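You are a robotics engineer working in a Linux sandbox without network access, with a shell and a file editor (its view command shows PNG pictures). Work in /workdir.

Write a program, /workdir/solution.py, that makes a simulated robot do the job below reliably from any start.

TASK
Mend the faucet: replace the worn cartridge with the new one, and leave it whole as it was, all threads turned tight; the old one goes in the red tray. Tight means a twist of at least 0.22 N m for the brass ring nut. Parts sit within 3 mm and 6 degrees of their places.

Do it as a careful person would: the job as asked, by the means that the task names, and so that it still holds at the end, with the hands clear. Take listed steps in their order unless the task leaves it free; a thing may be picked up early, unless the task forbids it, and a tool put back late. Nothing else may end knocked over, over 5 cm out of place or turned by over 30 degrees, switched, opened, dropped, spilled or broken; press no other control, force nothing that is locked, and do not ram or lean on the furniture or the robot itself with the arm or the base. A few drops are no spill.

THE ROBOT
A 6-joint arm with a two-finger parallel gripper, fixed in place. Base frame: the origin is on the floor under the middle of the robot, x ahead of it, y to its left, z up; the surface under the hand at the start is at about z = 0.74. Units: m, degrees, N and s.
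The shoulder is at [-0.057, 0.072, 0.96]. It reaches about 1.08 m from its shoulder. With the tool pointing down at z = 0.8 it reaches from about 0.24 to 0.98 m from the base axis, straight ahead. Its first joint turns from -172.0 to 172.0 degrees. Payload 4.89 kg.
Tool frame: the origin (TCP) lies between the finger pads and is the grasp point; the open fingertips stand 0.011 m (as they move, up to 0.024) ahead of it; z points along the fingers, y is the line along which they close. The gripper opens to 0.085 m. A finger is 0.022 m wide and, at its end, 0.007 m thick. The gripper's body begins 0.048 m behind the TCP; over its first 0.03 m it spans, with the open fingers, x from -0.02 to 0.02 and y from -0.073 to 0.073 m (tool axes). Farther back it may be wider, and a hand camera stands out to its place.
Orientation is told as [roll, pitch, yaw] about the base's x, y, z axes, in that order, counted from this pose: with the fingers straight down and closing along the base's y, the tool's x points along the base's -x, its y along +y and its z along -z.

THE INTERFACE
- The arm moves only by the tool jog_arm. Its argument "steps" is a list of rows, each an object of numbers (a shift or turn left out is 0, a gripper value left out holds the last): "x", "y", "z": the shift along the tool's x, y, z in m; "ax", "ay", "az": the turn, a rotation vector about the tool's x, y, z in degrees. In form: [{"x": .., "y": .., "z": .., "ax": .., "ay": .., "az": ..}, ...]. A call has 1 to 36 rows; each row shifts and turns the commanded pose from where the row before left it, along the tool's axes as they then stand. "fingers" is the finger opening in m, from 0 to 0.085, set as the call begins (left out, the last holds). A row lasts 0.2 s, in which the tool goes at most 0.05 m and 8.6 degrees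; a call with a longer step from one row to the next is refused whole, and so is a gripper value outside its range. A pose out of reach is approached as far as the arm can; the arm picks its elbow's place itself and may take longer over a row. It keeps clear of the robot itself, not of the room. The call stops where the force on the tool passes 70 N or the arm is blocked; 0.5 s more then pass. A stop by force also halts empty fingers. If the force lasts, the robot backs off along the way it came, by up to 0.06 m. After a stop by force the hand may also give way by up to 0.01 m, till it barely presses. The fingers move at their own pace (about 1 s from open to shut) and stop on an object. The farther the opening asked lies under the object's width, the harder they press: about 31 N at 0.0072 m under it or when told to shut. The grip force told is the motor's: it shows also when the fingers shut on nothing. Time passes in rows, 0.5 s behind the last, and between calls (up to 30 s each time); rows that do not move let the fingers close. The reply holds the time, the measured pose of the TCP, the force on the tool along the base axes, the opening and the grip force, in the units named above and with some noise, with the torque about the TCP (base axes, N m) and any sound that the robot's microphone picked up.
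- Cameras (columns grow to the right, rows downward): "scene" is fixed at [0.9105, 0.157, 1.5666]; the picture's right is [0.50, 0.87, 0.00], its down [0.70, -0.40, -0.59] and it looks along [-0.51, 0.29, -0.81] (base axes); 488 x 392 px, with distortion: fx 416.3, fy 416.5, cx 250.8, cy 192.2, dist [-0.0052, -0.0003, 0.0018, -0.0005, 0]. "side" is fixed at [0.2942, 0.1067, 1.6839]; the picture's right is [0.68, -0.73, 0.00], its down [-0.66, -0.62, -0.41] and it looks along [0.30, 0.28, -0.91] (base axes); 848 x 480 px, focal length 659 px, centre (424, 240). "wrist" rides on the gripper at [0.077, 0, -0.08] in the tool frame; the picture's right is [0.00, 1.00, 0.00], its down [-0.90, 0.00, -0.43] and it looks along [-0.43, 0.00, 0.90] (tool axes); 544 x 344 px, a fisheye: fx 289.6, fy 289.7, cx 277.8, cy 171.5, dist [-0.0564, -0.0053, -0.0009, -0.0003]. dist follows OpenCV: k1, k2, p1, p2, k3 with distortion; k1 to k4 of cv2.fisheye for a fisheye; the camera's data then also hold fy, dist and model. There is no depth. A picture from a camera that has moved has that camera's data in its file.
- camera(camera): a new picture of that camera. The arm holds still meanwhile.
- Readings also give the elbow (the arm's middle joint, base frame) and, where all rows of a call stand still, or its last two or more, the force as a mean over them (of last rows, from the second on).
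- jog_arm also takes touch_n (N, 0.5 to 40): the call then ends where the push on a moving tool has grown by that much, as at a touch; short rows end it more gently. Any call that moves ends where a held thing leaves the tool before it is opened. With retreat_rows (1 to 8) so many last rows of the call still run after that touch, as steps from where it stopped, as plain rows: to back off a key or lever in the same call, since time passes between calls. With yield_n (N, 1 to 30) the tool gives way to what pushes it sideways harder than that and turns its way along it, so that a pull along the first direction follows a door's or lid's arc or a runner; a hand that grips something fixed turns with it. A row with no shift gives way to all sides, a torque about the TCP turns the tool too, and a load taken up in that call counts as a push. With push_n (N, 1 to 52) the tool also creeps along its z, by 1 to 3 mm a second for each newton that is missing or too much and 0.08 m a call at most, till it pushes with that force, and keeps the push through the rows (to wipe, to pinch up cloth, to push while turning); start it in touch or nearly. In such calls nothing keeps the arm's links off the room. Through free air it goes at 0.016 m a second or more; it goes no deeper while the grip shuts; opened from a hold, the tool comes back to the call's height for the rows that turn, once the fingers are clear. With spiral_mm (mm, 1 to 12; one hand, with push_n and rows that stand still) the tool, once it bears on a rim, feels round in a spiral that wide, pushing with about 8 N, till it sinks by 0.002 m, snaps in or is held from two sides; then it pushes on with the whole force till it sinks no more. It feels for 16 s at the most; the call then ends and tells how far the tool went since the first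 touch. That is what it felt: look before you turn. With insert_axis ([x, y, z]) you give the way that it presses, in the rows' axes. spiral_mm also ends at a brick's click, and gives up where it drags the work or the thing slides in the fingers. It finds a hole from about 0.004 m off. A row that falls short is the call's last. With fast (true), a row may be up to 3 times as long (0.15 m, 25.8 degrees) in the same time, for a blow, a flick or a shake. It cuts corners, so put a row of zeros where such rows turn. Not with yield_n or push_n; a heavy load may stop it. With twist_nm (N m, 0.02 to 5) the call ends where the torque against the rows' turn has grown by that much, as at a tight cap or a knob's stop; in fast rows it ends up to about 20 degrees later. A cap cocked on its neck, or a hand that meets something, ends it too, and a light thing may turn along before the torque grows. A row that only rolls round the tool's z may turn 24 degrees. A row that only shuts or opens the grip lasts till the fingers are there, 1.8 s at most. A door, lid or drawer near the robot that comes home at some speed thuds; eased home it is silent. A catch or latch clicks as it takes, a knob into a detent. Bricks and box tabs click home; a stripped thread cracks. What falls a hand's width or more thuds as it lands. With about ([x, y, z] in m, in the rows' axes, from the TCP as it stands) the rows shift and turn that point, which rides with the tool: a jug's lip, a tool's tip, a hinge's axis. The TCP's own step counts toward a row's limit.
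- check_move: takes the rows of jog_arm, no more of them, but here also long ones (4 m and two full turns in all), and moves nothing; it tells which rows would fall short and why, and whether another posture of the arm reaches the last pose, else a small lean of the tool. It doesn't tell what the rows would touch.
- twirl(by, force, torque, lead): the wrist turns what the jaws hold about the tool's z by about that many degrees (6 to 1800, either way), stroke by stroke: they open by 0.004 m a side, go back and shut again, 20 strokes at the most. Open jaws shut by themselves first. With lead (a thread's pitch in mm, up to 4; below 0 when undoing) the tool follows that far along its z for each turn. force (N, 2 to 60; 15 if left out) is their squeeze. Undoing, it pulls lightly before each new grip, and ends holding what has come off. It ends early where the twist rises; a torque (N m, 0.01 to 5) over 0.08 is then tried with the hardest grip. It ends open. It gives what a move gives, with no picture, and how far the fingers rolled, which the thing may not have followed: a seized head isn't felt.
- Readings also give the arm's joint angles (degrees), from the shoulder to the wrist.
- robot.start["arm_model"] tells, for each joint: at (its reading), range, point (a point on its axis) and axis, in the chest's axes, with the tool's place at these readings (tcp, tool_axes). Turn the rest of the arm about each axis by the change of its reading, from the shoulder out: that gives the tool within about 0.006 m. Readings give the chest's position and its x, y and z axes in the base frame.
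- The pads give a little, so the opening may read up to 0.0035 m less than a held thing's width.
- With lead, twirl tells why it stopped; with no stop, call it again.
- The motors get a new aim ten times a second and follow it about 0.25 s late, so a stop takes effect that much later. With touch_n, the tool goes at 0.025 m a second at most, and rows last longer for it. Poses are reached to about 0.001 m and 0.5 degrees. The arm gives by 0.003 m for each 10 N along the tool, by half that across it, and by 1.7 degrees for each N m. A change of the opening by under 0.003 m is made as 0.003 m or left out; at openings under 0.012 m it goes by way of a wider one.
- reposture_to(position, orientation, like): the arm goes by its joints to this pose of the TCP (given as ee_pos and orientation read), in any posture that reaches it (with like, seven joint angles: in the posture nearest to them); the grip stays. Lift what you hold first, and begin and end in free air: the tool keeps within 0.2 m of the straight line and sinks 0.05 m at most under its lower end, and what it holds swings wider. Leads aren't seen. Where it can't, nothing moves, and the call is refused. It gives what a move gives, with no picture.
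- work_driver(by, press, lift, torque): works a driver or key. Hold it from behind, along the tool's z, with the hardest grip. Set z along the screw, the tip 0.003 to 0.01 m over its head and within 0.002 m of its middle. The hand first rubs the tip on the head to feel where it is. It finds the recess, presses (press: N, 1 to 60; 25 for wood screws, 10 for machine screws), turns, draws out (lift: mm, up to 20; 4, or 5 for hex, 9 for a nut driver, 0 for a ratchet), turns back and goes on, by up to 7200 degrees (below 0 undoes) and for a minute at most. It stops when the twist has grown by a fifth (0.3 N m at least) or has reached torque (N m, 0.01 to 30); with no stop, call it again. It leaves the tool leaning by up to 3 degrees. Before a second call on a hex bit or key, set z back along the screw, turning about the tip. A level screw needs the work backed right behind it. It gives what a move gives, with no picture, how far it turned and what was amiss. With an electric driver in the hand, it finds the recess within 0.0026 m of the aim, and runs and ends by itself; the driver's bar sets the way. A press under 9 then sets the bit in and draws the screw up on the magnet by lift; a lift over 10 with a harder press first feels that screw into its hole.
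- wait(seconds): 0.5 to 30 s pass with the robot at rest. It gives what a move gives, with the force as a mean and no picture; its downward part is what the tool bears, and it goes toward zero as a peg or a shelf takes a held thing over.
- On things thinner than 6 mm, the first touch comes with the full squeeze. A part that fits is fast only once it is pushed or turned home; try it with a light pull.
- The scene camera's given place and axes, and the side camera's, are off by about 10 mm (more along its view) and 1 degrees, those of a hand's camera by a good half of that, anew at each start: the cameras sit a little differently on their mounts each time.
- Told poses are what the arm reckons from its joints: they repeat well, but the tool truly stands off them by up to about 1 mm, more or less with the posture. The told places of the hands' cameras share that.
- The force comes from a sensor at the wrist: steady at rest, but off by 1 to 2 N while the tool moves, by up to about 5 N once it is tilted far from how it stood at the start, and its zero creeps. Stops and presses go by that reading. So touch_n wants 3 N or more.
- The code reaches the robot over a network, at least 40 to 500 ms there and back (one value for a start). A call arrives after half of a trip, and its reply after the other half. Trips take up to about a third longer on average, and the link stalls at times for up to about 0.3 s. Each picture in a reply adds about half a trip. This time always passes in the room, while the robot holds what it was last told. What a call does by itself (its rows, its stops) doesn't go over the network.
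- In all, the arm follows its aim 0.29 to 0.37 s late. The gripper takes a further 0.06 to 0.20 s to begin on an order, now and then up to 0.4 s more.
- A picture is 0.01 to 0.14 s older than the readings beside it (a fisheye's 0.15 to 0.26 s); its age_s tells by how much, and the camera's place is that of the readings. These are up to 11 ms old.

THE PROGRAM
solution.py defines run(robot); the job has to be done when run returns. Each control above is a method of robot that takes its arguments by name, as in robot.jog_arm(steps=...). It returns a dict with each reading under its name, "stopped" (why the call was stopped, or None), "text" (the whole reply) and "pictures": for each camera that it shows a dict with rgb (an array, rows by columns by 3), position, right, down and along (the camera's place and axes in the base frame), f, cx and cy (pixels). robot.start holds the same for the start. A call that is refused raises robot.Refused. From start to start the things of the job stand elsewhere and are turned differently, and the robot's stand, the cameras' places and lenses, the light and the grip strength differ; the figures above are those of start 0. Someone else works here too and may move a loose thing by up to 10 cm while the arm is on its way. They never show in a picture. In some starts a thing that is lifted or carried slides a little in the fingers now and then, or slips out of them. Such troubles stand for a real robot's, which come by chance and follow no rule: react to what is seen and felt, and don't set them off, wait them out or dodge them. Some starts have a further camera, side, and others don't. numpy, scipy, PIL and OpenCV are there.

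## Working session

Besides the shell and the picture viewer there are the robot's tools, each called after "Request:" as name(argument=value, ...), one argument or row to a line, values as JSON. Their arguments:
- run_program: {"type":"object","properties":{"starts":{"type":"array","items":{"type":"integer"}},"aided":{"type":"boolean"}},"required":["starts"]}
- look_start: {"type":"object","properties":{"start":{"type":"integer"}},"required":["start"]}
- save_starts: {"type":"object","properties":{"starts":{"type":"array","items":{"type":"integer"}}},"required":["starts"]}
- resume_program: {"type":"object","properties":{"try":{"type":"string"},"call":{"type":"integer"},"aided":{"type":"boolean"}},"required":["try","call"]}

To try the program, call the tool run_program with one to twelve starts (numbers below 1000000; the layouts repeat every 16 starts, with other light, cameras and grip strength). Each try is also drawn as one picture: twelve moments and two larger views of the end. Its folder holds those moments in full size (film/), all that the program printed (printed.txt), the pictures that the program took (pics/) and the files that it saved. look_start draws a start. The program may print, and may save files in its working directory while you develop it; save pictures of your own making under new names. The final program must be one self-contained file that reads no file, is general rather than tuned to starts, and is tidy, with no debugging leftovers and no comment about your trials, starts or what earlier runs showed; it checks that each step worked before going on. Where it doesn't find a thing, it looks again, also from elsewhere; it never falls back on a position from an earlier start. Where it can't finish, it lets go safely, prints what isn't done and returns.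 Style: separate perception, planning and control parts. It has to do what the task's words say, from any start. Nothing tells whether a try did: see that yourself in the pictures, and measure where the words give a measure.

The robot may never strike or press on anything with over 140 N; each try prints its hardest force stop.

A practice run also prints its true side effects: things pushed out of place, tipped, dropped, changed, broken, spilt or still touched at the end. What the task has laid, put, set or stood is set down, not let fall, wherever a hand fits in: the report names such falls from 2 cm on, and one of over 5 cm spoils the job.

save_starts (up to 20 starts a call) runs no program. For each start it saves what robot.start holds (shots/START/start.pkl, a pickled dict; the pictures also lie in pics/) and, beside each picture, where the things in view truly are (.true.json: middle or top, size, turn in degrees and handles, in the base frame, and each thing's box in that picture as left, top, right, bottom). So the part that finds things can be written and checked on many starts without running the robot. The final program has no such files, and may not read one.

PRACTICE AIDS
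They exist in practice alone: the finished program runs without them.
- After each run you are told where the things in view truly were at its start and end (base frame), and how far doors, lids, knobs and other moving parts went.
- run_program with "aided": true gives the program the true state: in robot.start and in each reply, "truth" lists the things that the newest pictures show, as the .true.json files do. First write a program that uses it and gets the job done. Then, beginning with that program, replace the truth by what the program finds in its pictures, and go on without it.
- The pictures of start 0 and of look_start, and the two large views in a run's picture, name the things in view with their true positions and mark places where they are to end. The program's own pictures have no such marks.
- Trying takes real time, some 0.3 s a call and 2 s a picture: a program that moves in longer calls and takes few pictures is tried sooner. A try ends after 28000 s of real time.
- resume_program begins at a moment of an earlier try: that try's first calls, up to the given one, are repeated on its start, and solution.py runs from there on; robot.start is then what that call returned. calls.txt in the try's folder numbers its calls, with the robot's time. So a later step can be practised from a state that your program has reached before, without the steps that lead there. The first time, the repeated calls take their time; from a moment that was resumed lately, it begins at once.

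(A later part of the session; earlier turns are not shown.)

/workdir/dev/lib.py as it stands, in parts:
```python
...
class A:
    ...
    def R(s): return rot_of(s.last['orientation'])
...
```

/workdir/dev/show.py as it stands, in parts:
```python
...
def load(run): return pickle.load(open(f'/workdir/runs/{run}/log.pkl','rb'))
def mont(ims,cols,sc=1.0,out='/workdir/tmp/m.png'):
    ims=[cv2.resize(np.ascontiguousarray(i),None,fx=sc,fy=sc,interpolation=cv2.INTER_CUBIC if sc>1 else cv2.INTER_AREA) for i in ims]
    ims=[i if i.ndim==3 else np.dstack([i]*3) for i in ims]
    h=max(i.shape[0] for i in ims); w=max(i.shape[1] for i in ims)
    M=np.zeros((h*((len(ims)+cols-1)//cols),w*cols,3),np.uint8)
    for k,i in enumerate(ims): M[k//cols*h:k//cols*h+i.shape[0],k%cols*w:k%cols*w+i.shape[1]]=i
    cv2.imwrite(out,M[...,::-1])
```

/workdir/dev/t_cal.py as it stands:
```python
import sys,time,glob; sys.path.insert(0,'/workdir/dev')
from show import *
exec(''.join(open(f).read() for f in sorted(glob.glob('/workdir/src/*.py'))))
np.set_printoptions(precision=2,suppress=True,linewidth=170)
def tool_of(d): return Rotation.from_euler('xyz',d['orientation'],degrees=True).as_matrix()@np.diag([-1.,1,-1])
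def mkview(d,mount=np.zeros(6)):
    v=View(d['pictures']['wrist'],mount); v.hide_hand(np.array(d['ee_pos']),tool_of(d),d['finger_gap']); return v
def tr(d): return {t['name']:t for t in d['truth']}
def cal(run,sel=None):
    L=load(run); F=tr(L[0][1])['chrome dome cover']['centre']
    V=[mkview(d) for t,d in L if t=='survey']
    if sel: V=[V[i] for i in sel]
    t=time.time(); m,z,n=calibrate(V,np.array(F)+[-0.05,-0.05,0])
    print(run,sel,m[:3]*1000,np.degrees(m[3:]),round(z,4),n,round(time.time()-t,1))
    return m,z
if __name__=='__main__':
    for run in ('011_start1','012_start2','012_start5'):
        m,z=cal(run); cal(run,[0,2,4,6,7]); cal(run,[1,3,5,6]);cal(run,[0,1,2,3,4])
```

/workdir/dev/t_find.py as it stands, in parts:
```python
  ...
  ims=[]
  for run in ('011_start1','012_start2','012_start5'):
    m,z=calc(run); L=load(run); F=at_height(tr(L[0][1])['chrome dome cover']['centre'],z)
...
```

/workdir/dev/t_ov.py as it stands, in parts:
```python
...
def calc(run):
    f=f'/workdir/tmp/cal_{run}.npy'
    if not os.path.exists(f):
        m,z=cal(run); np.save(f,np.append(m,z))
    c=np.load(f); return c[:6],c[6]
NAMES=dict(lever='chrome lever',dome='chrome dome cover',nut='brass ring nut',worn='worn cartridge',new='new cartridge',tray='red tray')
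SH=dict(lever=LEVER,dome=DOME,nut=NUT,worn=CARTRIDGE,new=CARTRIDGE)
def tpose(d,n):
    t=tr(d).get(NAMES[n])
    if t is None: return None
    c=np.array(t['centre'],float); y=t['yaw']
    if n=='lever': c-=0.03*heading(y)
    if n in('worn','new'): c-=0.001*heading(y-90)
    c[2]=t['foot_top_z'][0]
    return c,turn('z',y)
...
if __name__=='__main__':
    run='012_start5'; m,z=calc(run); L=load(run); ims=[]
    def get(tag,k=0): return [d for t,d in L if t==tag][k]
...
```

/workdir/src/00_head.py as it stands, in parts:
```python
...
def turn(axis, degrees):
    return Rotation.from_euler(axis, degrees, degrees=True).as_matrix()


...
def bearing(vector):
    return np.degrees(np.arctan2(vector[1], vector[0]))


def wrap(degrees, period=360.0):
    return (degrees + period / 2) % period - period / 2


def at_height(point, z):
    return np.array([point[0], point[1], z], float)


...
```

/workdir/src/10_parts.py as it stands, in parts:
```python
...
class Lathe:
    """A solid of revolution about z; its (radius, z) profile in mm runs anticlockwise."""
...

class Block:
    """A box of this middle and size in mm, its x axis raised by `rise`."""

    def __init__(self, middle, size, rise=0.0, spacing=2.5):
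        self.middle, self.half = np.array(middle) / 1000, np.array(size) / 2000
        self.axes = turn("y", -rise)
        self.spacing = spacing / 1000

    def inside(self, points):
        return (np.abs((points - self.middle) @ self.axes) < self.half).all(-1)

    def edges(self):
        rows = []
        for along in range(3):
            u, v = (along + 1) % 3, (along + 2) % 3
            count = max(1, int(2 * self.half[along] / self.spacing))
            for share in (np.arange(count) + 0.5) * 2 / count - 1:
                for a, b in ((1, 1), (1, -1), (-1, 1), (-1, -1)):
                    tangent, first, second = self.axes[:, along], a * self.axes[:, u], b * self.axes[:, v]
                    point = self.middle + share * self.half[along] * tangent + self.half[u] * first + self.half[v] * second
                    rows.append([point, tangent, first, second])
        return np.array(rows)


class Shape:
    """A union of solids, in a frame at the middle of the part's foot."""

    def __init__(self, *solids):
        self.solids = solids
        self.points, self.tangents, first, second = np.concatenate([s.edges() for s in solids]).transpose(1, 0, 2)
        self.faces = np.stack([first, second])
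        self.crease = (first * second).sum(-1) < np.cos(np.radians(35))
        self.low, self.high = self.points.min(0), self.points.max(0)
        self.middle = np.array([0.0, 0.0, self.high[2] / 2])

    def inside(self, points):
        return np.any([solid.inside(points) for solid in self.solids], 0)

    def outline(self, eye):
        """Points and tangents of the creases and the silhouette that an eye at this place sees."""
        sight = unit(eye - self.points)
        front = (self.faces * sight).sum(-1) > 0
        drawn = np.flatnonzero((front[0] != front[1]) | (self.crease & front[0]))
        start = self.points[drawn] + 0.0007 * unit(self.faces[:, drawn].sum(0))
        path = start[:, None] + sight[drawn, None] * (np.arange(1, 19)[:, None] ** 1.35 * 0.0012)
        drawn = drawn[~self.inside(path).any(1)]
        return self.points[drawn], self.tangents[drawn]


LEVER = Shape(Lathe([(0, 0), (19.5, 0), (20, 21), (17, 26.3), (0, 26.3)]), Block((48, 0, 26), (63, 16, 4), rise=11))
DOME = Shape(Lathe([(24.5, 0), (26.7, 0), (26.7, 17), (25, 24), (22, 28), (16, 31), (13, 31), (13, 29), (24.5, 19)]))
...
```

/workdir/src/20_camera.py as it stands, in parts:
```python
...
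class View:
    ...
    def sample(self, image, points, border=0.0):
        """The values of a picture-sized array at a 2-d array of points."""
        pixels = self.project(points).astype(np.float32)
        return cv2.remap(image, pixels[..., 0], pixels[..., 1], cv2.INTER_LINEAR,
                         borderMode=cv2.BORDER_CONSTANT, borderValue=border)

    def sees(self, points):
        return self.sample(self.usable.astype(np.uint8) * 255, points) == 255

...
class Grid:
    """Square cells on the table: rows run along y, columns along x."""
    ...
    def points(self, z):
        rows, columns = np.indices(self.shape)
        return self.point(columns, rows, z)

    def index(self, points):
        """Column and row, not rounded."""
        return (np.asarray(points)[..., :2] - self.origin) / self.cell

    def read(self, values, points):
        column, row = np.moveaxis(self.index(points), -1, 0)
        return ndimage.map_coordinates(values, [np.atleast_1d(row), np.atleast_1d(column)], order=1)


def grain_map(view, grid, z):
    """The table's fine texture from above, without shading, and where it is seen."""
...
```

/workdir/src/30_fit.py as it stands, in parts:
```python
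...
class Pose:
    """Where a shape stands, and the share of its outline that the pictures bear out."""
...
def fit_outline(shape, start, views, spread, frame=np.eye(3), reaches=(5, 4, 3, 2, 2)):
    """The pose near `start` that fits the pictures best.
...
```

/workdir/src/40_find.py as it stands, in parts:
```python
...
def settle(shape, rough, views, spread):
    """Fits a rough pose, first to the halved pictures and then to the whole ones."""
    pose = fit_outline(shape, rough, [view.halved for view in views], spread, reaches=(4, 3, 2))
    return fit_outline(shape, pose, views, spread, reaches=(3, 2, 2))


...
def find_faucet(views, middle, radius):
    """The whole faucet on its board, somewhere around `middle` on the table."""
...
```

View /workdir/start0/pics/000_scene.png

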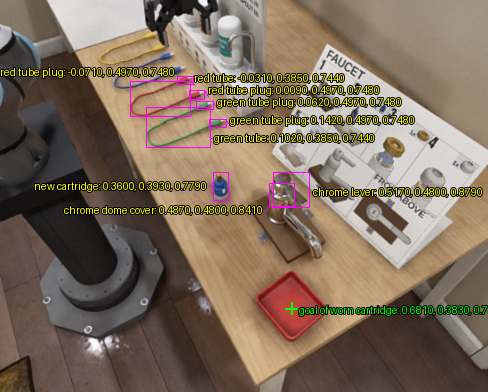

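View /workdir/tmp/m.png

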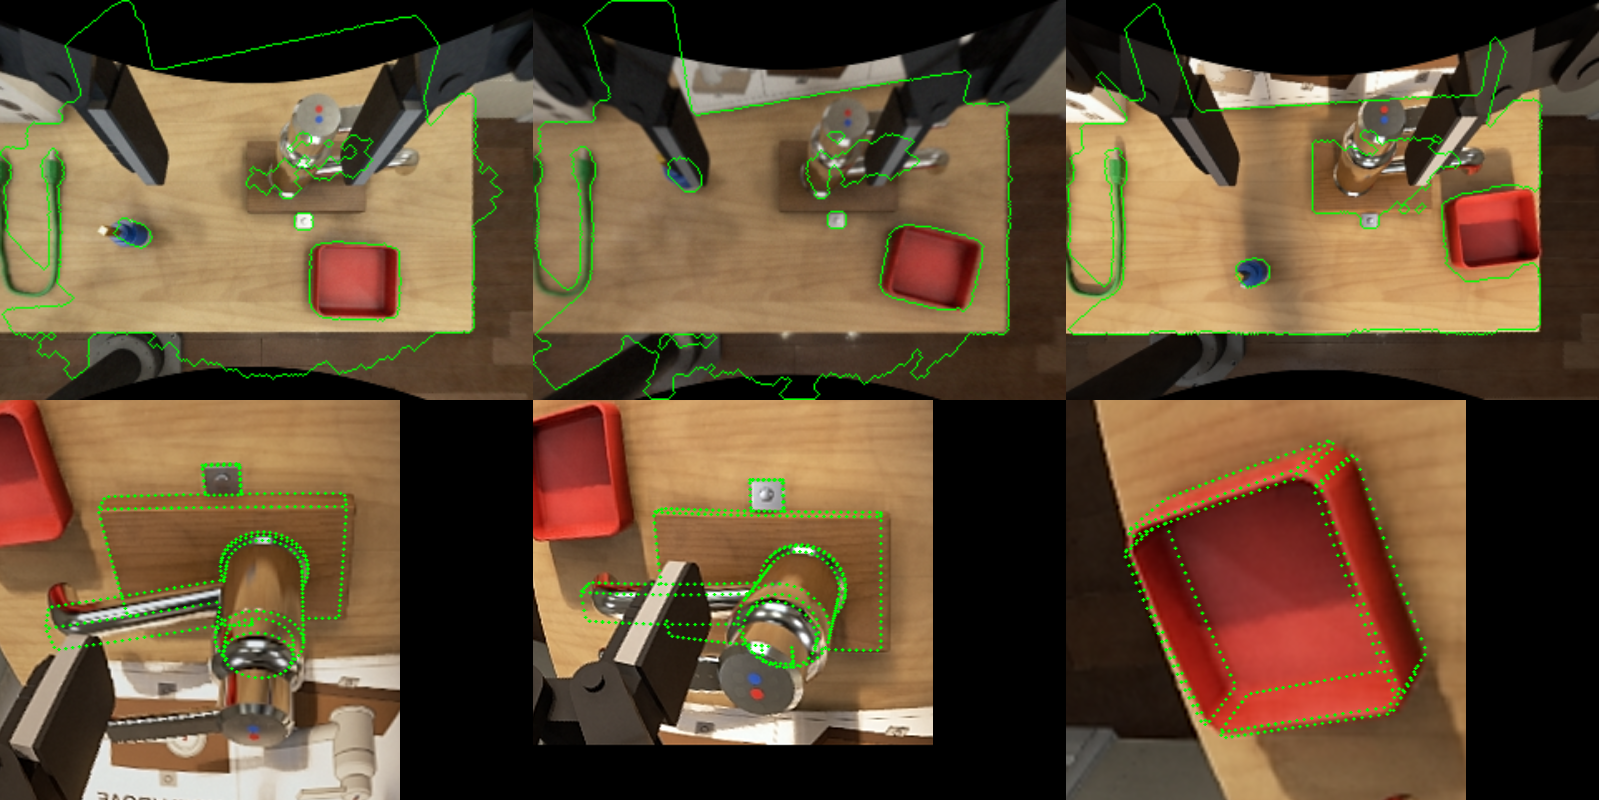

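```bash
cd /workdir/dev; cat > t_board.py <<'EOF'
from t_ov import *
ims=[]
for run in ('011_start1','012_start2','012_start5'):
    m,z=calc(run); L=load(run); F=at_height(tr(L[0][1])['chrome dome cover']['centre'],z)
    V=[mkview(d,m) for t,d in L if t=='survey']
    g=Grid(F+[0.03,0,0],0.125,0.08,0.0005); P=g.points(0.756)
    st=np.array([np.where(v.sees(P)[...,None],v.sample(v.rgb,P),np.nan) for v in V]); im=np.nan_to_num(np.nanmedian(st,0))
    im=np.clip(im*1.5,0,255).astype(np.uint8)
    for x in (-60,-54,111): im[::6,int(g.index(F+[x/1000,0,0])[0])]=(0,255,0)
    for y in (-50,50): im[int(g.index(F+[0,y/1000,0])[1]),::6]=(0,255,0)
    ims.append(im[::-1])
for run in ('011_start1','012_start2','012_start5'):
    m,z=calc(run); L=load(run); F=at_height(tr(L[0][1])['chrome dome cover']['centre'],z)
    v=[mkview(d,m) for t,d in L if t=='survey'][2]
    xs,zs=np.meshgrid(np.arange(-0.06,0.19,0.0005),np.arange(0.16,0,-0.0005))
    P=np.dstack([F[0]+xs,F[1]+0*xs,0.74+zs]); im=v.sample(v.rgb,P)
    im[::40,::4]=(0,255,0); im[::4,::40]=(0,255,0); ims.append(im)
mont(ims,3)
EOF
python t_board.py 2>&1 | grep -v -i warn
```

```text
(no output)
```

View /workdir/tmp/m.png

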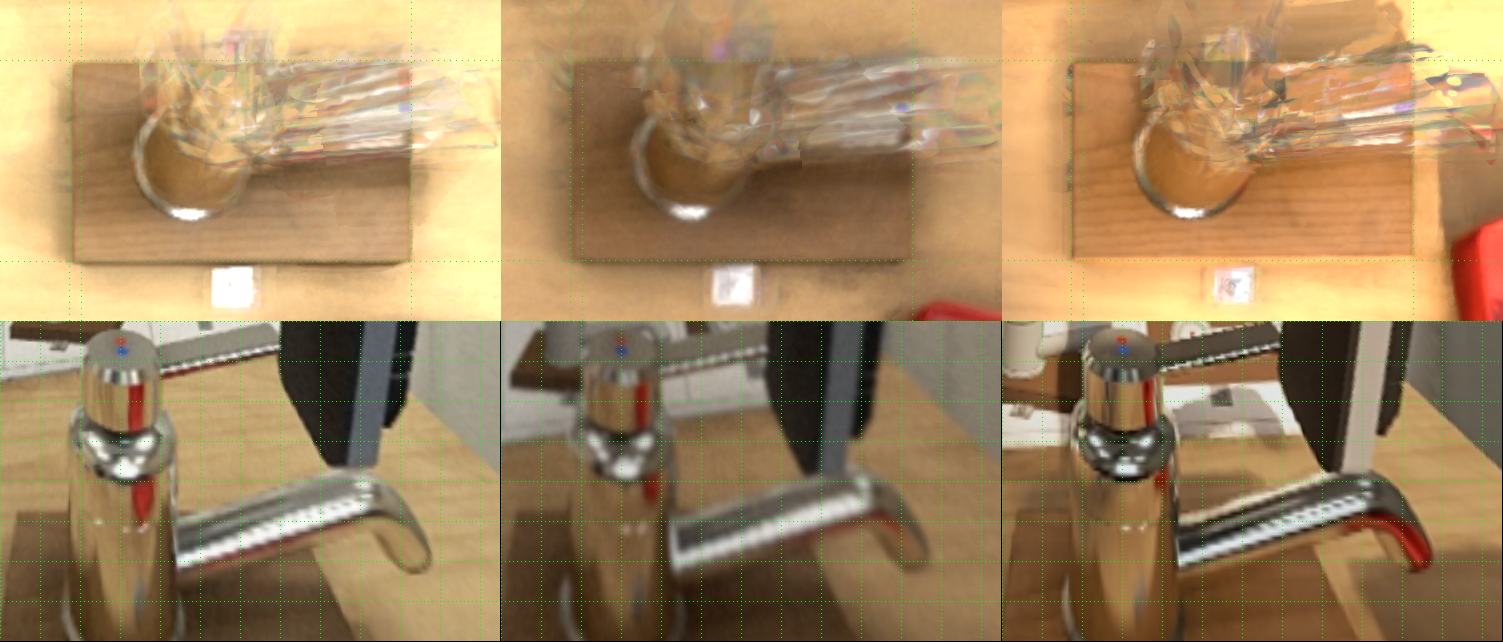

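```bash
cd /workdir; python - <<'EOF'
import re
s=open('src/10_parts.py').read()
a=s.index('class Block:'); b=s.index('class Shape:')
s=s[:a]+'''class Block:
    """A box of this size in mm about the origin."""

    def __init__(self, size, spacing=2.5):
        self.half, self.spacing = np.array(size) / 2000, spacing / 1000

    def inside(self, points):
        return (np.abs(points) < self.half).all(-1)

    def edges(self):
        rows = []
        for along in range(3):
            tangent, u, v = np.roll(np.eye(3), -along, 0)
            count = max(1, int(2 * self.half[along] / self.spacing))
            for share in (np.arange(count) + 0.5) * 2 / count - 1:
                for first, second in ((u, v), (u, -v), (-u, v), (-u, -v)):
                    rows.append([(share * tangent + first + second) * self.half, tangent, first, second])
        return np.array(rows)


class Placed:
    """A solid with its origin at this place in mm, turned by `pitch` about y."""

    def __init__(self, solid, origin, pitch=0.0):
        self.solid, self.origin, self.axes = solid, np.array(origin) / 1000, turn("y", pitch)

    def inside(self, points):
        return self.solid.inside((points - self.origin) @ self.axes)

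    def edges(self):
        rows = self.solid.edges() @ self.axes.T
        rows[:, 0] += self.origin
        return rows


'''+s[b:]
a=s.index('LEVER = Shape')
s=s[:a]+'''def rod(radius, length):
    return Lathe([(0, 0), (radius, 0), (radius, length), (0, length)], spacing=4)


HANDLE = Block((63, 16, 4))
LUG = Placed(Block((6, 3, 10), spacing=1.2), (0, -18.5, 34))
BOARD = (Placed(Block((170, 100, 16.4), spacing=5), (26, 0, 8.2)),
         *[Placed(Block((24, 22, 2), spacing=4), (26, y, 1)) for y in (-61, 61)])
SPOUT = (Placed(rod(10.5, 105), (18, 0, 47), 76.5), Placed(rod(9, 38), (120, 0, 71), 133))

LEVER = Shape(Lathe([(0, 0), (19.5, 0), (20, 21), (17, 26.3), (0, 26.3)]), Placed(HANDLE, (48, 0, 26), -11))
DOME = Shape(Lathe([(24.5, 0), (26.7, 0), (26.7, 17), (25, 24), (22, 28), (16, 31), (13, 31), (13, 29), (24.5, 19)]))
NUT = Shape(Lathe([(20.5, 0), (23.1, 0), (23.1, 16), (12.7, 16), (12.7, 13.7), (20.5, 13.7)]))
CARTRIDGE = Shape(Lathe([(0, 0), (17.2, 0), (17.2, 41.5), (12, 41.5), (12, 53), (0, 53)]),
                  Placed(Block((9, 9, 24.4)), (0, 0, 65.2)), LUG)
TRAY = Shape(*[Placed(Block((3, 84, 28), spacing=4), (x, 0, 14)) for x in (-53.5, 53.5)],
             *[Placed(Block((94, 3, 28), spacing=4), (0, y, 14)) for y in (-48.5, 48.5)])
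BODY = Shape(*BOARD, *SPOUT, Lathe([(0, 16), (30, 16), (30, 20), (26, 20), (26, 86), (20, 86), (20, 97), (0, 97)], spacing=4))
WHOLE = Shape(*BOARD, *SPOUT, Placed(HANDLE, (48, 0, 147), -11),
              Lathe([(0, 16), (30, 16), (30, 20), (26, 20), (26.5, 103), (25, 110), (19.5, 116), (20, 142), (17, 147.3),
                     (0, 147.3)], spacing=4))
'''
open('src/10_parts.py','w').write(s)
EOF
cd dev; cat > t_bare.py <<'EOF'
from t_ov import *
ims=[];ims2=[]
for run in ('011_start1','012_start2','012_start5'):
    m,z=calc(run); L=load(run); F=at_height(tr(L[0][1])['chrome dome cover']['centre'],z)
    S=[d for t,d in L if t=='survey']
    V=[mkview(d,m) for d in S]
    g=Grid(F+[-0.03,-0.03,0],0.36,0.27,0.001)
    t=time.time()
    maps=[grain_map(v,g,z) for v in V]
    blur=lambda a: cv2.GaussianBlur(a.astype(np.float32),(0,0),6)
    n=sum(s.astype(np.float32) for _,s in maps); tot=sum(a*s for a,s in maps); sq=sum(a*a*s for a,s in maps)
    agree=blur(tot*tot-sq)/np.maximum(blur(sq*(n-1)),1e-6)
    print(time.time()-t)
    ims.append(cv2.resize(np.clip(agree*255,0,255).astype(np.uint8)[::-1],(533,400)))
    P=g.points(z); seen=np.array([v.sees(P) for v in V]); 
    st=np.array([np.where(s[...,None],v.sample(v.rgb,P),np.nan) for v,s in zip(V,seen)]); im=np.nan_to_num(np.nanmedian(st,0)).astype(np.uint8)
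    b=agree>0.3; im[b&~ndimage.binary_erosion(b,iterations=2)]=(0,255,0); ims2.append(cv2.resize(im[::-1],(533,400)))
    for sel in ([7,6],[0,2]):
        p=find_faucet([mkview(S[i]) for i in sel],at_height(F+[0.05,-0.07,0],0.74),0.17); print(run,sel,(p.position-F)*1000,round(p.yaw,1),round(p.score,2))
    p=fit_outline(WHOLE,p,V,(5,5,3,.3,.3,3)); print('  all',(p.position-F)*1000,round(p.yaw,1),round(p.score,2))
    q=fit_outline(WHOLE,Pose(F+[0.052,0,0],turn('z',180)),V,(5,5,3,.3,.3,3)); print('  flipped',round(q.score,2))
mont(ims+ims2,3)
EOF
python t_bare.py 2>&1 | grep -v -i warn
```

```text
  st=np.array([np.where(s[...,None],v.sample(v.rgb,P),np.nan) for v,s in zip(V,seen)]); im=np.nan_to_num(np.nanmedian(st,0)).astype(np.uint8)
0.657080888748169
011_start1 [7, 6] [-0.    1.5   7.47] -0.1 0.45
011_start1 [0, 2] [ 0.39  1.81 -1.39] 0.3 0.36
  all [ 0.23 -0.59  0.51] -0.0 0.5
  flipped 0.3
0.541008472442627
012_start2 [7, 6] [-3.02 -1.28  2.19] 2.6 0.3
012_start2 [0, 2] [ 1.04 -2.17 10.04] 0.6 0.35
  all [-0.39 -0.08  1.84] -0.1 0.42
  flipped 0.27
0.48506760597229004
012_start5 [7, 6] [ 1.   -0.61 -0.99] 2.7 0.37
012_start5 [0, 2] [-1.84 -4.29  6.36] 0.2 0.42
  all [-0.58  0.32  1.03] -0.0 0.5
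  flipped 0.28
```

View /workdir/tmp/m.png

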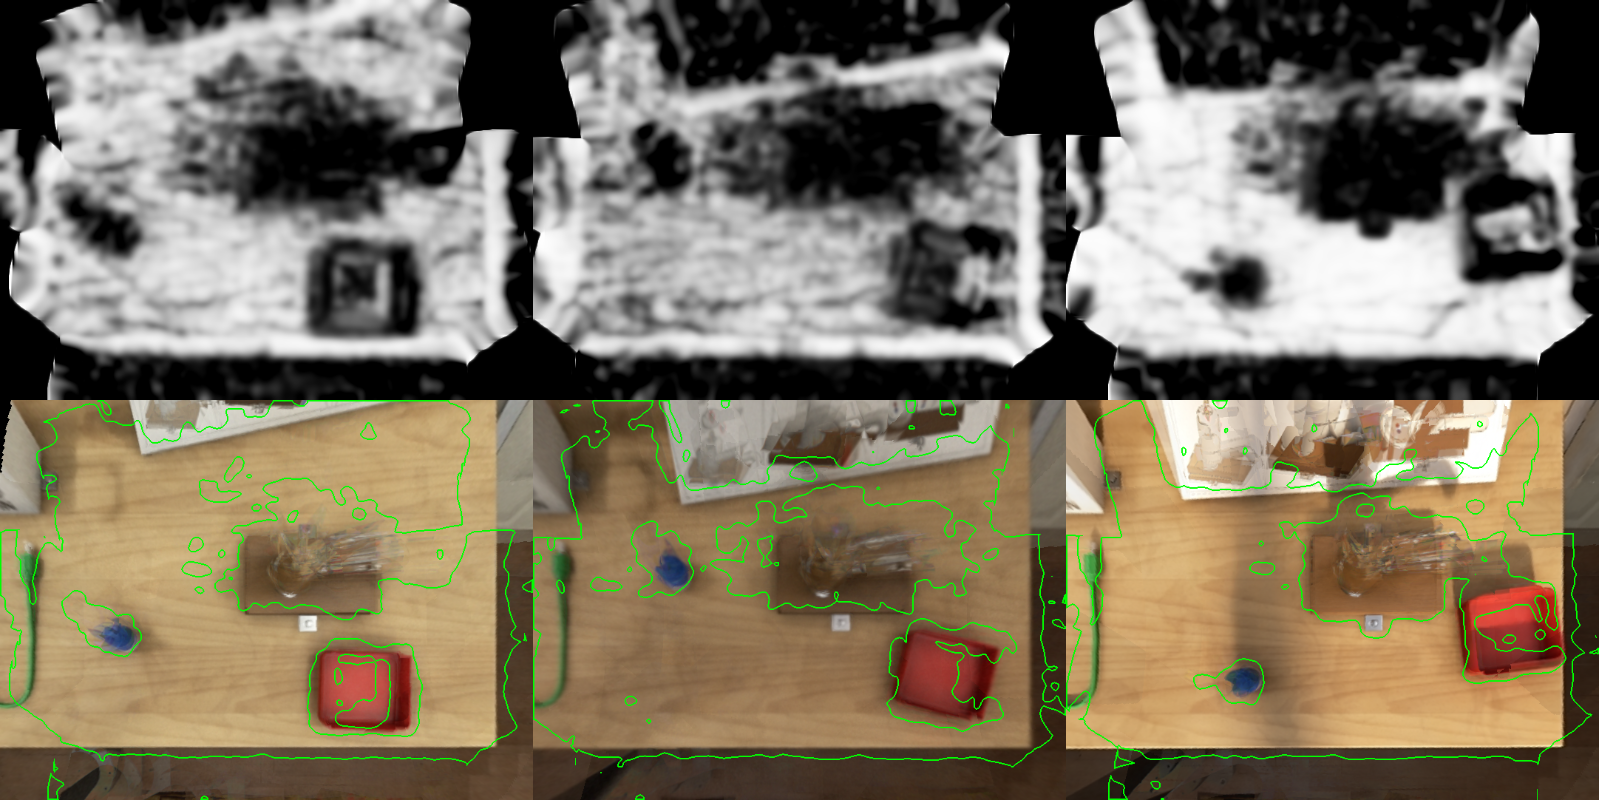

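```bash
cd /workdir/dev; cat > t_hand.py <<'EOF'
from t_ov import *
GZ=dict(lever=0.026,dome=0.026,nut=0.024,worn=0.079,new=0.079)
for run in ('012_start2','012_start5'):
    m,z=calc(run); L=load(run)
    for t,d in L:
        k,_,n=t.partition('_')
        if k not in('hand','over','left') or tpose(d,n) is None: continue
        v=mkview(d,m); p,R=tpose(d,n); T=tool_of(d); tcp=np.array(d['ee_pos']); S=SH[n]
        if k=='hand':
            st=Pose(tcp+T[:,2]*GZ[n],R); 
            guesses=[Pose(st.position+T[:,2]*s,R) for s in (0,0.004,0.008)]
            f=max([fit_outline(S,g,[v],(1.5,0.7,3,0.7,3,3),frame=T) for g in guesses],key=lambda q:q.score)
            print(run[4:],t.ljust(11),'true in hand',T.T@(p-tcp)*1000,'tilt',tr(d)[NAMES[n]].get('tilt'),'err',T.T@(f.position-p)*1000,'yaw',round(wrap(f.yaw-bearing(R[:,0])),1),'tilt',round(f.tilt,1),'sc',round(f.score,2))
        else:
            f=settle(S,Pose(p+[0.002,-0.002,0],turn('z',3)@R),[v],(5,5,0.3,0.2,0.2,5))
            print(run[4:],t.ljust(11),' '*30,'err',T.T@(f.position-p)*1000,'yaw',round(wrap(f.yaw-bearing(R[:,0])),1),'sc',round(f.score,2))
EOF
python t_hand.py
```

```text
start2 over_lever                                 err [ 0.49  0.16 -0.  ] yaw -1.5 sc 0.56
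start2 hand_lever  true in hand [ 0.95 -0.15 26.  ] tilt 0 err [-0.93  0.04  2.47] yaw -0.0 tilt 1.2 sc 0.45
start2 hand_lever  true in hand [ 0.5  -0.15 26.  ] tilt 0 err [-0.36  0.24  2.25] yaw 0.0 tilt 1.7 sc 0.4
start2 hand_lever  true in hand [ 1.3  0.3 25. ] tilt 0 err [-0.77 -0.24  1.31] yaw -0.0 tilt 0.5 sc 0.39
start2 left_lever                                 err [ 0.01 -0.35  0.05] yaw 0.2 sc 0.46
start2 over_dome                                  err [-0.19 -0.25  0.06] yaw 3.1 sc 0.37
start2 hand_dome   true in hand [-0.45 -0.3  26.4 ] tilt 0 err [0.71 0.15 2.9 ] yaw 0.0 tilt 0.8 sc 0.28
start2 hand_dome   true in hand [-0.15  0.2  26.8 ] tilt 0 err [-0.48 -0.22  2.16] yaw 0.0 tilt 0.1 sc 0.34
start2 hand_dome   true in hand [ 2.5  -0.05 26.3 ] tilt 1 err [-1.45  0.2   4.89] yaw -0.0 tilt 0.6 sc 0.35
start2 left_dome                                  err [-0.38 -0.5   0.2 ] yaw 3.6 sc 0.42
start2 over_nut                                   err [0.38 0.43 0.08] yaw 3.2 sc 0.65
start2 hand_nut    true in hand [-0.76 -0.58 24.3 ] tilt 0 err [0.2  0.48 2.19] yaw 0.0 tilt 2.3 sc 0.64
start2 hand_nut    true in hand [-0.9  -0.51 24.8 ] tilt 0 err [0.1  0.46 0.95] yaw -0.0 tilt 0.9 sc 0.6
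start2 hand_nut    true in hand [-0.3  -0.09 24.7 ] tilt 0 err [ 0.51 -0.12 -0.74] yaw 0.0 tilt 1.3 sc 0.63
start2 left_nut                                   err [0.08 0.   0.08] yaw 3.2 sc 0.69
start2 over_worn                                  err [ 1.28  0.18 -0.05] yaw 2.5 sc 0.35
start2 hand_worn   true in hand [-0.34 -0.68 78.7 ] tilt 0 err [-2.49  0.37  7.25] yaw -0.1 tilt 3.2 sc 0.39
start2 hand_worn   true in hand [-0.17 -0.67 78.9 ] tilt 0 err [-0.01  0.23 -0.79] yaw 0.2 tilt 0.9 sc 0.41
start2 hand_worn   true in hand [-0.12 -0.54 80.9 ] tilt 0 err [ 0.51  0.5  -1.01] yaw 0.2 tilt 1.3 sc 0.53
start2 left_worn                                  err [ 0.11  0.19 -0.04] yaw 2.5 sc 0.41
start2 over_new                                   err [-0.49  0.21  0.06] yaw 0.0 sc 0.51
start2 hand_new    true in hand [-0.27 -0.13 79.3 ] tilt 0 err [-0.28 -0.25 -1.18] yaw 0.2 tilt 1.2 sc 0.53
start2 hand_new    true in hand [-0.78 -0.06 79.5 ] tilt 0 err [ 0.49 -0.05 -1.56] yaw 0.2 tilt 1.0 sc 0.56
start2 hand_new    true in hand [-1.11  0.44 79.29] tilt 0 err [ 0.82 -0.48 -1.05] yaw -0.4 tilt 1.8 sc 0.47
start2 hand_new    true in hand [-0.47  0.74 79.3 ] tilt 0 err [-0.48 -0.73  4.87] yaw -0.6 tilt 2.1 sc 0.38
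start2 hand_new    true in hand [-0.57  0.84 79.2 ] tilt 0 err [-1.95 -0.72 -0.15] yaw 0.1 tilt 3.1 sc 0.4
start2 left_new                                   err [ 0.66 -0.64 -0.02] yaw 3.3 sc 0.48
start2 over_nut                                   err [0.   0.04 0.05] yaw 3.3 sc 0.66
start2 hand_nut    true in hand [-0.04 -0.32 24.2 ] tilt 0 err [-0.4   0.23  2.27] yaw 0.1 tilt 2.7 sc 0.63
start2 hand_nut    true in hand [-0.55 -0.19 30.5 ] tilt 0 err [ 0.49  0.07 -0.13] yaw -0.0 tilt 0.4 sc 0.61
start2 over_nut                                   err [0.07 0.34 0.05] yaw 2.3 sc 0.67
start2 hand_nut    true in hand [  0.3  -23.99  31.44] tilt 0 err [-0.14 24.79  1.27] yaw -0.1 tilt 0.1 sc 0.12
start2 over_nut                                   err [ 0.15  0.24 -0.07] yaw 2.5 sc 0.7
start2 hand_nut    true in hand [ 4.47 -4.5  39.04] tilt 0 err [-4.96  4.36 -7.7 ] yaw -0.0 tilt 0.1 sc 0.12
start2 over_nut                                   err [-0.01  0.22 -0.01] yaw 3.3 sc 0.69
start2 hand_nut    true in hand [  6.09 -12.14  39.19] tilt 0 err [-6.08 12.17 -7.08] yaw -0.0 tilt 0.0 sc 0.06
start2 over_nut                                   err [ 0.17  0.32 -0.01] yaw 3.6 sc 0.67
start2 hand_nut    true in hand [ 0.23 -0.84 24.  ] tilt 0 err [0.3  0.67 1.33] yaw -0.1 tilt 2.6 sc 0.68
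start2 hand_nut    true in hand [ 0.53 -0.74 24.7 ] tilt 0 err [ 0.01  0.42 -0.02] yaw 0.1 tilt 1.2 sc 0.66
start2 hand_nut    true in hand [ 0.33 -0.14 24.8 ] tilt 0 err [-0.42 -0.06  2.41] yaw 0.1 tilt 2.5 sc 0.55
start2 hand_nut    true in hand [ 0.43 -0.34 24.7 ] tilt 0 err [1.44 0.13 0.1 ] yaw -0.0 tilt 3.6 sc 0.66
start2 hand_nut    true in hand [ 0.14  0.23 25.3 ] tilt 0 err [ 1.51 -0.44 -0.02] yaw 0.6 tilt 3.1 sc 0.54
start2 hand_nut    true in hand [-0.08 -0.3  25.5 ] tilt 0 err [0.9  0.09 1.54] yaw -0.1 tilt 3.3 sc 0.55
start2 left_nut                                   err [ 0.47  0.01 -0.02] yaw 2.8 sc 0.52
start2 over_dome                                  err [-0.49  0.15  0.2 ] yaw 3.1 sc 0.43
start2 hand_dome   true in hand [-0.14 -0.36 25.9 ] tilt 0 err [-0.42  0.4   2.91] yaw 0.0 tilt 0.3 sc 0.27
start2 hand_dome   true in hand [-0.34 -0.16 26.5 ] tilt 0 err [-0.3   0.83  2.29] yaw 0.1 tilt 0.5 sc 0.4
start2 hand_dome   true in hand [ 0.19  0.05 27.  ] tilt 1 err [-3.19  0.01  6.35] yaw 0.1 tilt 3.9 sc 0.37
start2 hand_dome   true in hand [-0.05 -0.25 26.  ] tilt 1 err [0.07 0.32 2.86] yaw 0.0 tilt 0.9 sc 0.3
start2 left_dome                                  err [-0.89 -0.02  0.03] yaw 3.4 sc 0.37
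start2 over_lever                                 err [-0.28 -0.7   0.02] yaw 4.7 sc 0.44
start2 hand_lever  true in hand [-0.62 -0.01 27.  ] tilt 0 err [ 0.34  0.17 -1.46] yaw 0.0 tilt 0.2 sc 0.26
start2 hand_lever  true in hand [-1.21  0.11 27.1 ] tilt 0 err [0.73 0.01 0.28] yaw 0.0 tilt 1.9 sc 0.34
start2 hand_lever  true in hand [-0.96 -0.25 31.7 ] tilt 3 err [ 1.79  0.06 -6.35] yaw -0.0 tilt 2.3 sc 0.35
start2 hand_lever  true in hand [-1.26  0.21 27.8 ] tilt 0 err [ 1.06 -0.27 -2.1 ] yaw -0.0 tilt 0.1 sc 0.39
start2 hand_lever  true in hand [-0.91 -0.12 27.31] tilt 0 err [ 0.67  0.1  -1.57] yaw -0.0 tilt 0.4 sc 0.39
start2 hand_lever  true in hand [-0.81 -0.02 27.31] tilt 0 err [ 0.53 -0.17 -1.49] yaw -0.0 tilt 0.4 sc 0.38
start2 hand_lever  true in hand [-0.62  0.09 27.2 ] tilt 0 err [ 0.39 -0.26 -1.31] yaw -0.0 tilt 0.4 sc 0.38
start2 left_lever                                 err [0.16 0.75 0.01] yaw -1.5 sc 0.54
start5 over_lever                                 err [ 0.38 -0.09 -0.09] yaw -0.9 sc 0.6
start5 hand_lever  true in hand [ 0.35  0.35 26.6 ] tilt 0 err [-0.59 -0.32  1.64] yaw 0.0 tilt 1.0 sc 0.45
start5 hand_lever  true in hand [ 0.54 -0.35 26.1 ] tilt 0 err [-0.35  0.43  0.17] yaw -0.0 tilt 0.1 sc 0.34
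start5 hand_lever  true in hand [ 0.25  0.25 31.4 ] tilt 4 err [ 0.97  0.21 -5.81] yaw 0.0 tilt 2.8 sc 0.35
start5 left_lever                                 err [0.14 0.51 0.01] yaw 0.5 sc 0.52
start5 over_dome                                  err [-0.29  0.02  0.05] yaw 4.0 sc 0.54
start5 hand_dome   true in hand [-0.35  0.1  26.9 ] tilt 0 err [-0.19  0.2   2.01] yaw 0.0 tilt 0.2 sc 0.31
start5 hand_dome   true in hand [-0.55 -0.2  26.9 ] tilt 0 err [0.61 0.55 1.75] yaw -0.0 tilt 0.5 sc 0.36
start5 hand_dome   true in hand [-0.44  0.24 32.4 ] tilt 0 err [ 2.04  0.08 -2.32] yaw -0.2 tilt 0.2 sc 0.54
start5 left_dome                                  err [-0.78  0.21  0.14] yaw 3.0 sc 0.51
start5 hand_nut    true in hand [ 0.45  0.3  28.7 ] tilt 0 err [ 1.05  0.18 -0.07] yaw 0.1 tilt 1.9 sc 0.63
start5 left_nut                                   err [ 0.31 -0.03 -0.07] yaw 3.2 sc 0.65
start5 over_worn                                  err [ 0.7  -0.21 -0.1 ] yaw 1.6 sc 0.5
start5 hand_worn   true in hand [ 0.49  0.2  79.2 ] tilt 0 err [ 0.4  -0.09  1.73] yaw -0.2 tilt 0.7 sc 0.46
start5 hand_worn   true in hand [ 0.7  -0.06 79.8 ] tilt 0 err [ 0.09  0.12 -1.3 ] yaw 1.2 tilt 1.3 sc 0.58
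start5 hand_worn   true in hand [ 0.18 -0.28 79.8 ] tilt 1 err [ 1.16  0.2  -2.2 ] yaw 0.4 tilt 1.8 sc 0.65
start5 left_worn                                  err [ 0.31  0.16 -0.11] yaw 1.1 sc 0.57
start5 over_new                                   err [ 0.69  0.24 -0.01] yaw -0.3 sc 0.63
start5 hand_new    true in hand [ 0.41  0.2  79.2 ] tilt 0 err [ 0.59 -0.53 -2.15] yaw 0.2 tilt 0.9 sc 0.69
start5 hand_new    true in hand [-0.15 -0.18 78.9 ] tilt 0 err [ 0.35 -0.31  0.16] yaw 0.2 tilt 1.4 sc 0.7
start5 hand_new    true in hand [-0.22  0.58 79.3 ] tilt 0 err [ 1.19 -0.65 -2.06] yaw 0.3 tilt 1.6 sc 0.72
start5 hand_new    true in hand [ 0.32  0.38 79.3 ] tilt 0 err [ 0.83 -0.93 -1.42] yaw -1.4 tilt 1.6 sc 0.51
start5 hand_new    true in hand [ 0.32  0.34 79.2 ] tilt 0 err [ 0.07 -0.4  -0.28] yaw 0.4 tilt 1.0 sc 0.45
start5 left_new                                   err [-0.22 -0.58 -0.06] yaw 0.6 sc 0.58
start5 over_nut                                   err [ 0.58 -0.14 -0.08] yaw 3.1 sc 0.62
start5 hand_nut    true in hand [ 0.26 -0.14 24.5 ] tilt 0 err [1.14 0.52 0.38] yaw 0.0 tilt 2.8 sc 0.72
start5 over_nut                                   err [ 0.83  0.4  -0.03] yaw 3.3 sc 0.6
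start5 hand_nut    true in hand [ 0.6   0.33 24.  ] tilt 0 err [0.98 0.1  1.21] yaw -0.0 tilt 3.0 sc 0.69
start5 hand_nut    true in hand [ 1.3   0.33 24.3 ] tilt 0 err [0.19 0.04 1.43] yaw -0.0 tilt 3.2 sc 0.64
start5 hand_nut    true in hand [ 0.4  0.  23.6] tilt 0 err [0.67 0.2  2.37] yaw 0.1 tilt 2.7 sc 0.67
start5 hand_nut    true in hand [ 0.94  0.49 24.6 ] tilt 0 err [ 0.91 -0.12  0.42] yaw 0.0 tilt 3.1 sc 0.72
start5 hand_nut    true in hand [ 0.37 -0.36 23.8 ] tilt 0 err [ 1.77  0.1  -0.35] yaw 0.6 tilt 3.2 sc 0.54
start5 hand_nut    true in hand [-0.18  0.27 22.9 ] tilt 0 err [ 0.84 -0.    1.03] yaw 0.1 tilt 3.2 sc 0.57
start5 left_nut                                   err [ 0.28  0.03 -0.07] yaw 3.0 sc 0.47
start5 over_dome                                  err [-0.31  0.37  0.08] yaw 2.4 sc 0.54
start5 hand_dome   true in hand [ 0.35  0.45 25.8 ] tilt 0 err [-0.15 -0.46  2.49] yaw 0.0 tilt 0.8 sc 0.33
start5 hand_dome   true in hand [-0.34  0.06 25.7 ] tilt 0 err [0.66 0.28 2.75] yaw -0.1 tilt 1.8 sc 0.45
start5 hand_dome   true in hand [-0.31  0.69 26.4 ] tilt 0 err [ 0.19 -0.36  2.01] yaw 0.0 tilt 0.5 sc 0.4
start5 hand_dome   true in hand [ 0.39  0.59 26.1 ] tilt 0 err [-0.6  -0.39  9.49] yaw -0.0 tilt 1.4 sc 0.31
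start5 left_dome                                  err [ 0.35 -0.21  0.03] yaw 2.5 sc 0.49
start5 over_lever                                 err [0.33 0.27 0.02] yaw 1.6 sc 0.54
start5 hand_lever  true in hand [ -2.34 -10.92  28.81] tilt 0 err [ 2.08 10.98  0.92] yaw 0.0 tilt 0.3 sc 0.09
start5 over_lever                                 err [ 1.05  0.11 -0.11] yaw 2.4 sc 0.54
start5 hand_lever  true in hand [-0.08  0.41 26.1 ] tilt 0 err [ 0.8  -0.09  0.7 ] yaw 0.0 tilt 0.5 sc 0.33
start5 hand_lever  true in hand [ 0.11  0.28 26.7 ] tilt 0 err [ 0.41  0.08 -0.21] yaw -0.1 tilt 0.2 sc 0.48
start5 hand_lever  true in hand [ 0.5  0.6 26.3] tilt 0 err [-0.82 -0.43  1.67] yaw 0.0 tilt 1.0 sc 0.48
start5 hand_lever  true in hand [ 0.75  0.65 26.8 ] tilt 0 err [-0.97 -0.14  1.26] yaw 0.1 tilt 1.1 sc 0.47
start5 hand_lever  true in hand [ 0.75  0.65 26.6 ] tilt 0 err [-1.01 -0.16  1.45] yaw 0.1 tilt 1.1 sc 0.48
start5 hand_lever  true in hand [ 0.79  0.55 26.6 ] tilt 0 err [-0.97 -0.07  1.55] yaw 0.1 tilt 1.0 sc 0.5
start5 hand_lever  true in hand [-0.11  0.55 26.4 ] tilt 0 err [-0.07 -0.09  1.82] yaw 0.1 tilt 1.1 sc 0.47
start5 left_lever                                 err [-0.57  0.06 -0.09] yaw -0.6 sc 0.6
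```

```bash
cd /workdir; cat runs/*/printed.txt | grep -o -E "(stopped|heard|note|twirl|spiral|[a-z_ ]+):[^|]*" | grep -v -E "^(t|p|o):" | sed -E 's/[-0-9.]+/N/g' | sort | uniq -c | sort -rn | head -30; echo; grep -h -i -E "twirl|spiral|sank|felt" -A1 runs/*/printed.txt | cut -c1-520 | head -30; cat dev/e9.py; sed -n 145,175p dev/aided.py
```

```text
     60  stops so far: N, the hardest at N N
     18        mean force: [N, N, N]
     12  approached as far as the arm can: row N (row N: joint N at its end (N is at the shoulder)
      8  stops so far: N, the hardest at N N 
      5  strokes: N
      5  fingers rolled: N 
      4  heard: pop
      3  strokes: N 
      3        fingers rolled: N 
      2 s z of: [N, N]
      2  stopped: the twist at the wrist rose to the torque asked for
      1 the tool went since the first touch: [N, N, N]
      1 rror: 't'
      1 chest position: [N, N, N]
      1 chest axes: [[N, N, N], [N, N, N], [N, N, N]]
      1  stopped: it has come off its thread and is still held
      1  heard: thud 
      1        mean force: [N, N, N] 

[twirl] t=160.4 p=[0.4877, 0.4799, 0.8528] o=[-0.1, 0.3, 179.6] F=[0.66, -0.17, -0.16] T=[0.0, 0.08, 0.01] gap=0.0703 g=0.0 j6=-143.3
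       fingers rolled: -360.0 | strokes: 3
--
[twirl] t=197.5 p=[0.4871, 0.4798, 0.8548] o=[-0.4, 0.1, 179.7] F=[-0.2, 0.13, -0.12] T=[-0.05, -0.05, -0.01] gap=0.0703 g=0.0 j6=-143.5
       fingers rolled: -360.0 | strokes: 3
--
[twirl] t=232.9 p=[0.4873, 0.4801, 0.8608] o=[-0.1, -0.2, 179.6] F=[-0.3, 0.4, -1.3] T=[-0.07, -0.07, 0.0] gap=0.0473 g=30.0 j6=-143.3
       fingers rolled: -360.0 | strokes: 3 | stopped: it has come off its thread and is still held
--
[twirl] t=162 z=0.8565 F=[0.42, -0.24, -0.64] Tz=0.0 gap=0.0685 fingers rolled: -910.0 | strokes: 6
   SLIP after twirl {'name': 'brass ring nut', 'centre': [0.637, 0.63, 0.84], 'size': [0.046, 0.046, 0.016], 'yaw': -170.0, 'tilt': 0, 'foot_top_z': [0.832, 0.848]}
[go] t=166 z=0.96 F=[0.2, -0.1, -0.6] Tz=0.0 gap=0.0853 out of reach, approached as far as the arm can: row 4 (row 4: joint 6 at its end (1 is at the shoulder)
--
[twirl] t=500 z=0.8533 F=[-0.17, -0.36, -0.39] Tz=0.0 gap=0.0709 stops so far: 1, the hardest at 70 N | fingers rolled: 1020.0 | strokes: 7
   HAND tight nut [ 0.1  0.2 25.3] yaw -79.8 tilt 0
[twirl] t=527 z=0.8535 F=[-0.04, -0.07, -0.48] Tz=-0.01 gap=0.0703 stops so far: 1, the hardest at 70 N | fingers rolled: 68.0 | strokes: 3 | stopped: the twist at the wrist rose to the torque asked for
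   HAND tight nut [-0.1 -0.3 25.5] yaw 118.8 tilt 0
--
[twirl] t=326 z=0.8518 F=[-0.28, 0.44, 0.04] Tz=-0.01 gap=0.0697 fingers rolled: 1020.0 | strokes: 7
   HAND tight nut [ 0.4 -0.4 23.8] yaw -89.7 tilt 0
[twirl] t=353 z=0.8509 F=[0.01, 0.76, -0.1] Tz=-0.01 gap=0.0688 fingers rolled: 84.0 | strokes: 3 | stopped: the twist at the wrist rose to the torque asked for
   HAND tight nut [-0.2  0.3 22.9] yaw 90.5 tilt 0
--
stopped in row 3: it sank and bears again, or is held from two sides; the commanded pose is now the measured one
265.0 [0.6375 0.5303 0.8784]
   HAND spiral new [-0.3 -0.3 79.4] yaw -89.5 tilt 1
def run(robot):
    a=J(robot); a.held='new'; a.pic('scene'); a.pic()
    F=np.array([0.637,0.53,0])
    def trial(n,dx,dy,dyaw,z0,z1,y0,up=True):
        a.go(F+[dx,dy,z0],down(y0+dyaw)); a.go(F+[dx,dy,z0],down(y0+dyaw))
        d=a.go(F+[dx,dy,z1],down(y0+dyaw),v=0.003,touch_n=5,tag='go')
        print('TRIAL',n,dx,dy,dyaw,'z',a.p[2],'F',d['ft_force'],'xy',np.round((a.p-F)[:2]*1000,1))
        if up: a.go([*a.p[:2],z0],a.R,v=0.01)
    def note(d,tag,full=False):
        a.last=d
        if 'heard' in d: print('  heard',d['heard'],tag)
        return d
    a.note=note
    a.jog(H(2),fingers=0.03); a.go(a.p+Z(0.05),a.R)
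    c,y=a.bring('nut',lambda y:0,F,0.91,0)
    for dx,dy in [(0.001,0),(0.002,0),(0.003,0),(0,0.0015)]: trial('nut',dx,dy,0,0.88,0.85,0)
    a.turn_to(180); trial('nut',0,0,0,0.88,0.85,180,False)
    for k in range(6):
        d=a.turn_to(-90,push_n=5,twist_nm=0.15) ; a.inhand('nut','stroke'); print(a.yaw(),a.p,d['ft_force'],d['ft_torque'],d['stopped'],d['t'])
        if d['stopped']: break
        a.jog(H(1),fingers=0.06); a.turn_to(180); a.grip(0.0,1)
    for i in range(14):
        d=a.jog([{'az':0.5}]+H(3)); print('   twist',a.yaw(),d['ft_torque'][2])
        if abs(d['ft_torque'][2])>1.0: break
    a.inhand('nut','tight')
    a.jog(H(2),fingers=0.07); a.go(a.p+Z(0.06),a.R); a.turn_to(0)
    c,y=a.bring('dome',lambda y:0,F,0.912,0)
    for dx,dy in [(0.001,0),(0.002,0),(0.003,0),(0,0.002)]: trial('dome',dx,dy,0,0.885,0.845,0)
    trial('dome',0,0,0,0.885,0.845,0,False)
    a.jog(H(2),fingers=0.075); a.go(a.p+Z(0.06),a.R)
    c,y=a.bring('lever',lambda y:y,F,0.912,0)
    for dx,dy,dyaw in [(0.001,0,0),(0.002,0,0),(0.003,0,0),(0,0.002,0),(0,0,6),(0,0,12),(0,0,20)]: trial('lever',dx,dy,dyaw,0.912,0.88,0)
    trial('lever',0,0,0,0.912,0.88,0,False)
    for f in (10,20,30,40):
        d=a.jog(H(5),push_n=f,tag=f'push{f}'); print(f,a.p,d['mean force']); a.inhand('lever','pushed')
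    for i in range(12):
        d=a.jog([{'z':-0.0015}]+H(2),tag='pull'); print(a.p[2],d['mean force'])
    a.save()
    a.go([F[0]-0.1,F[1]-0.1,1.05],down(0))
```

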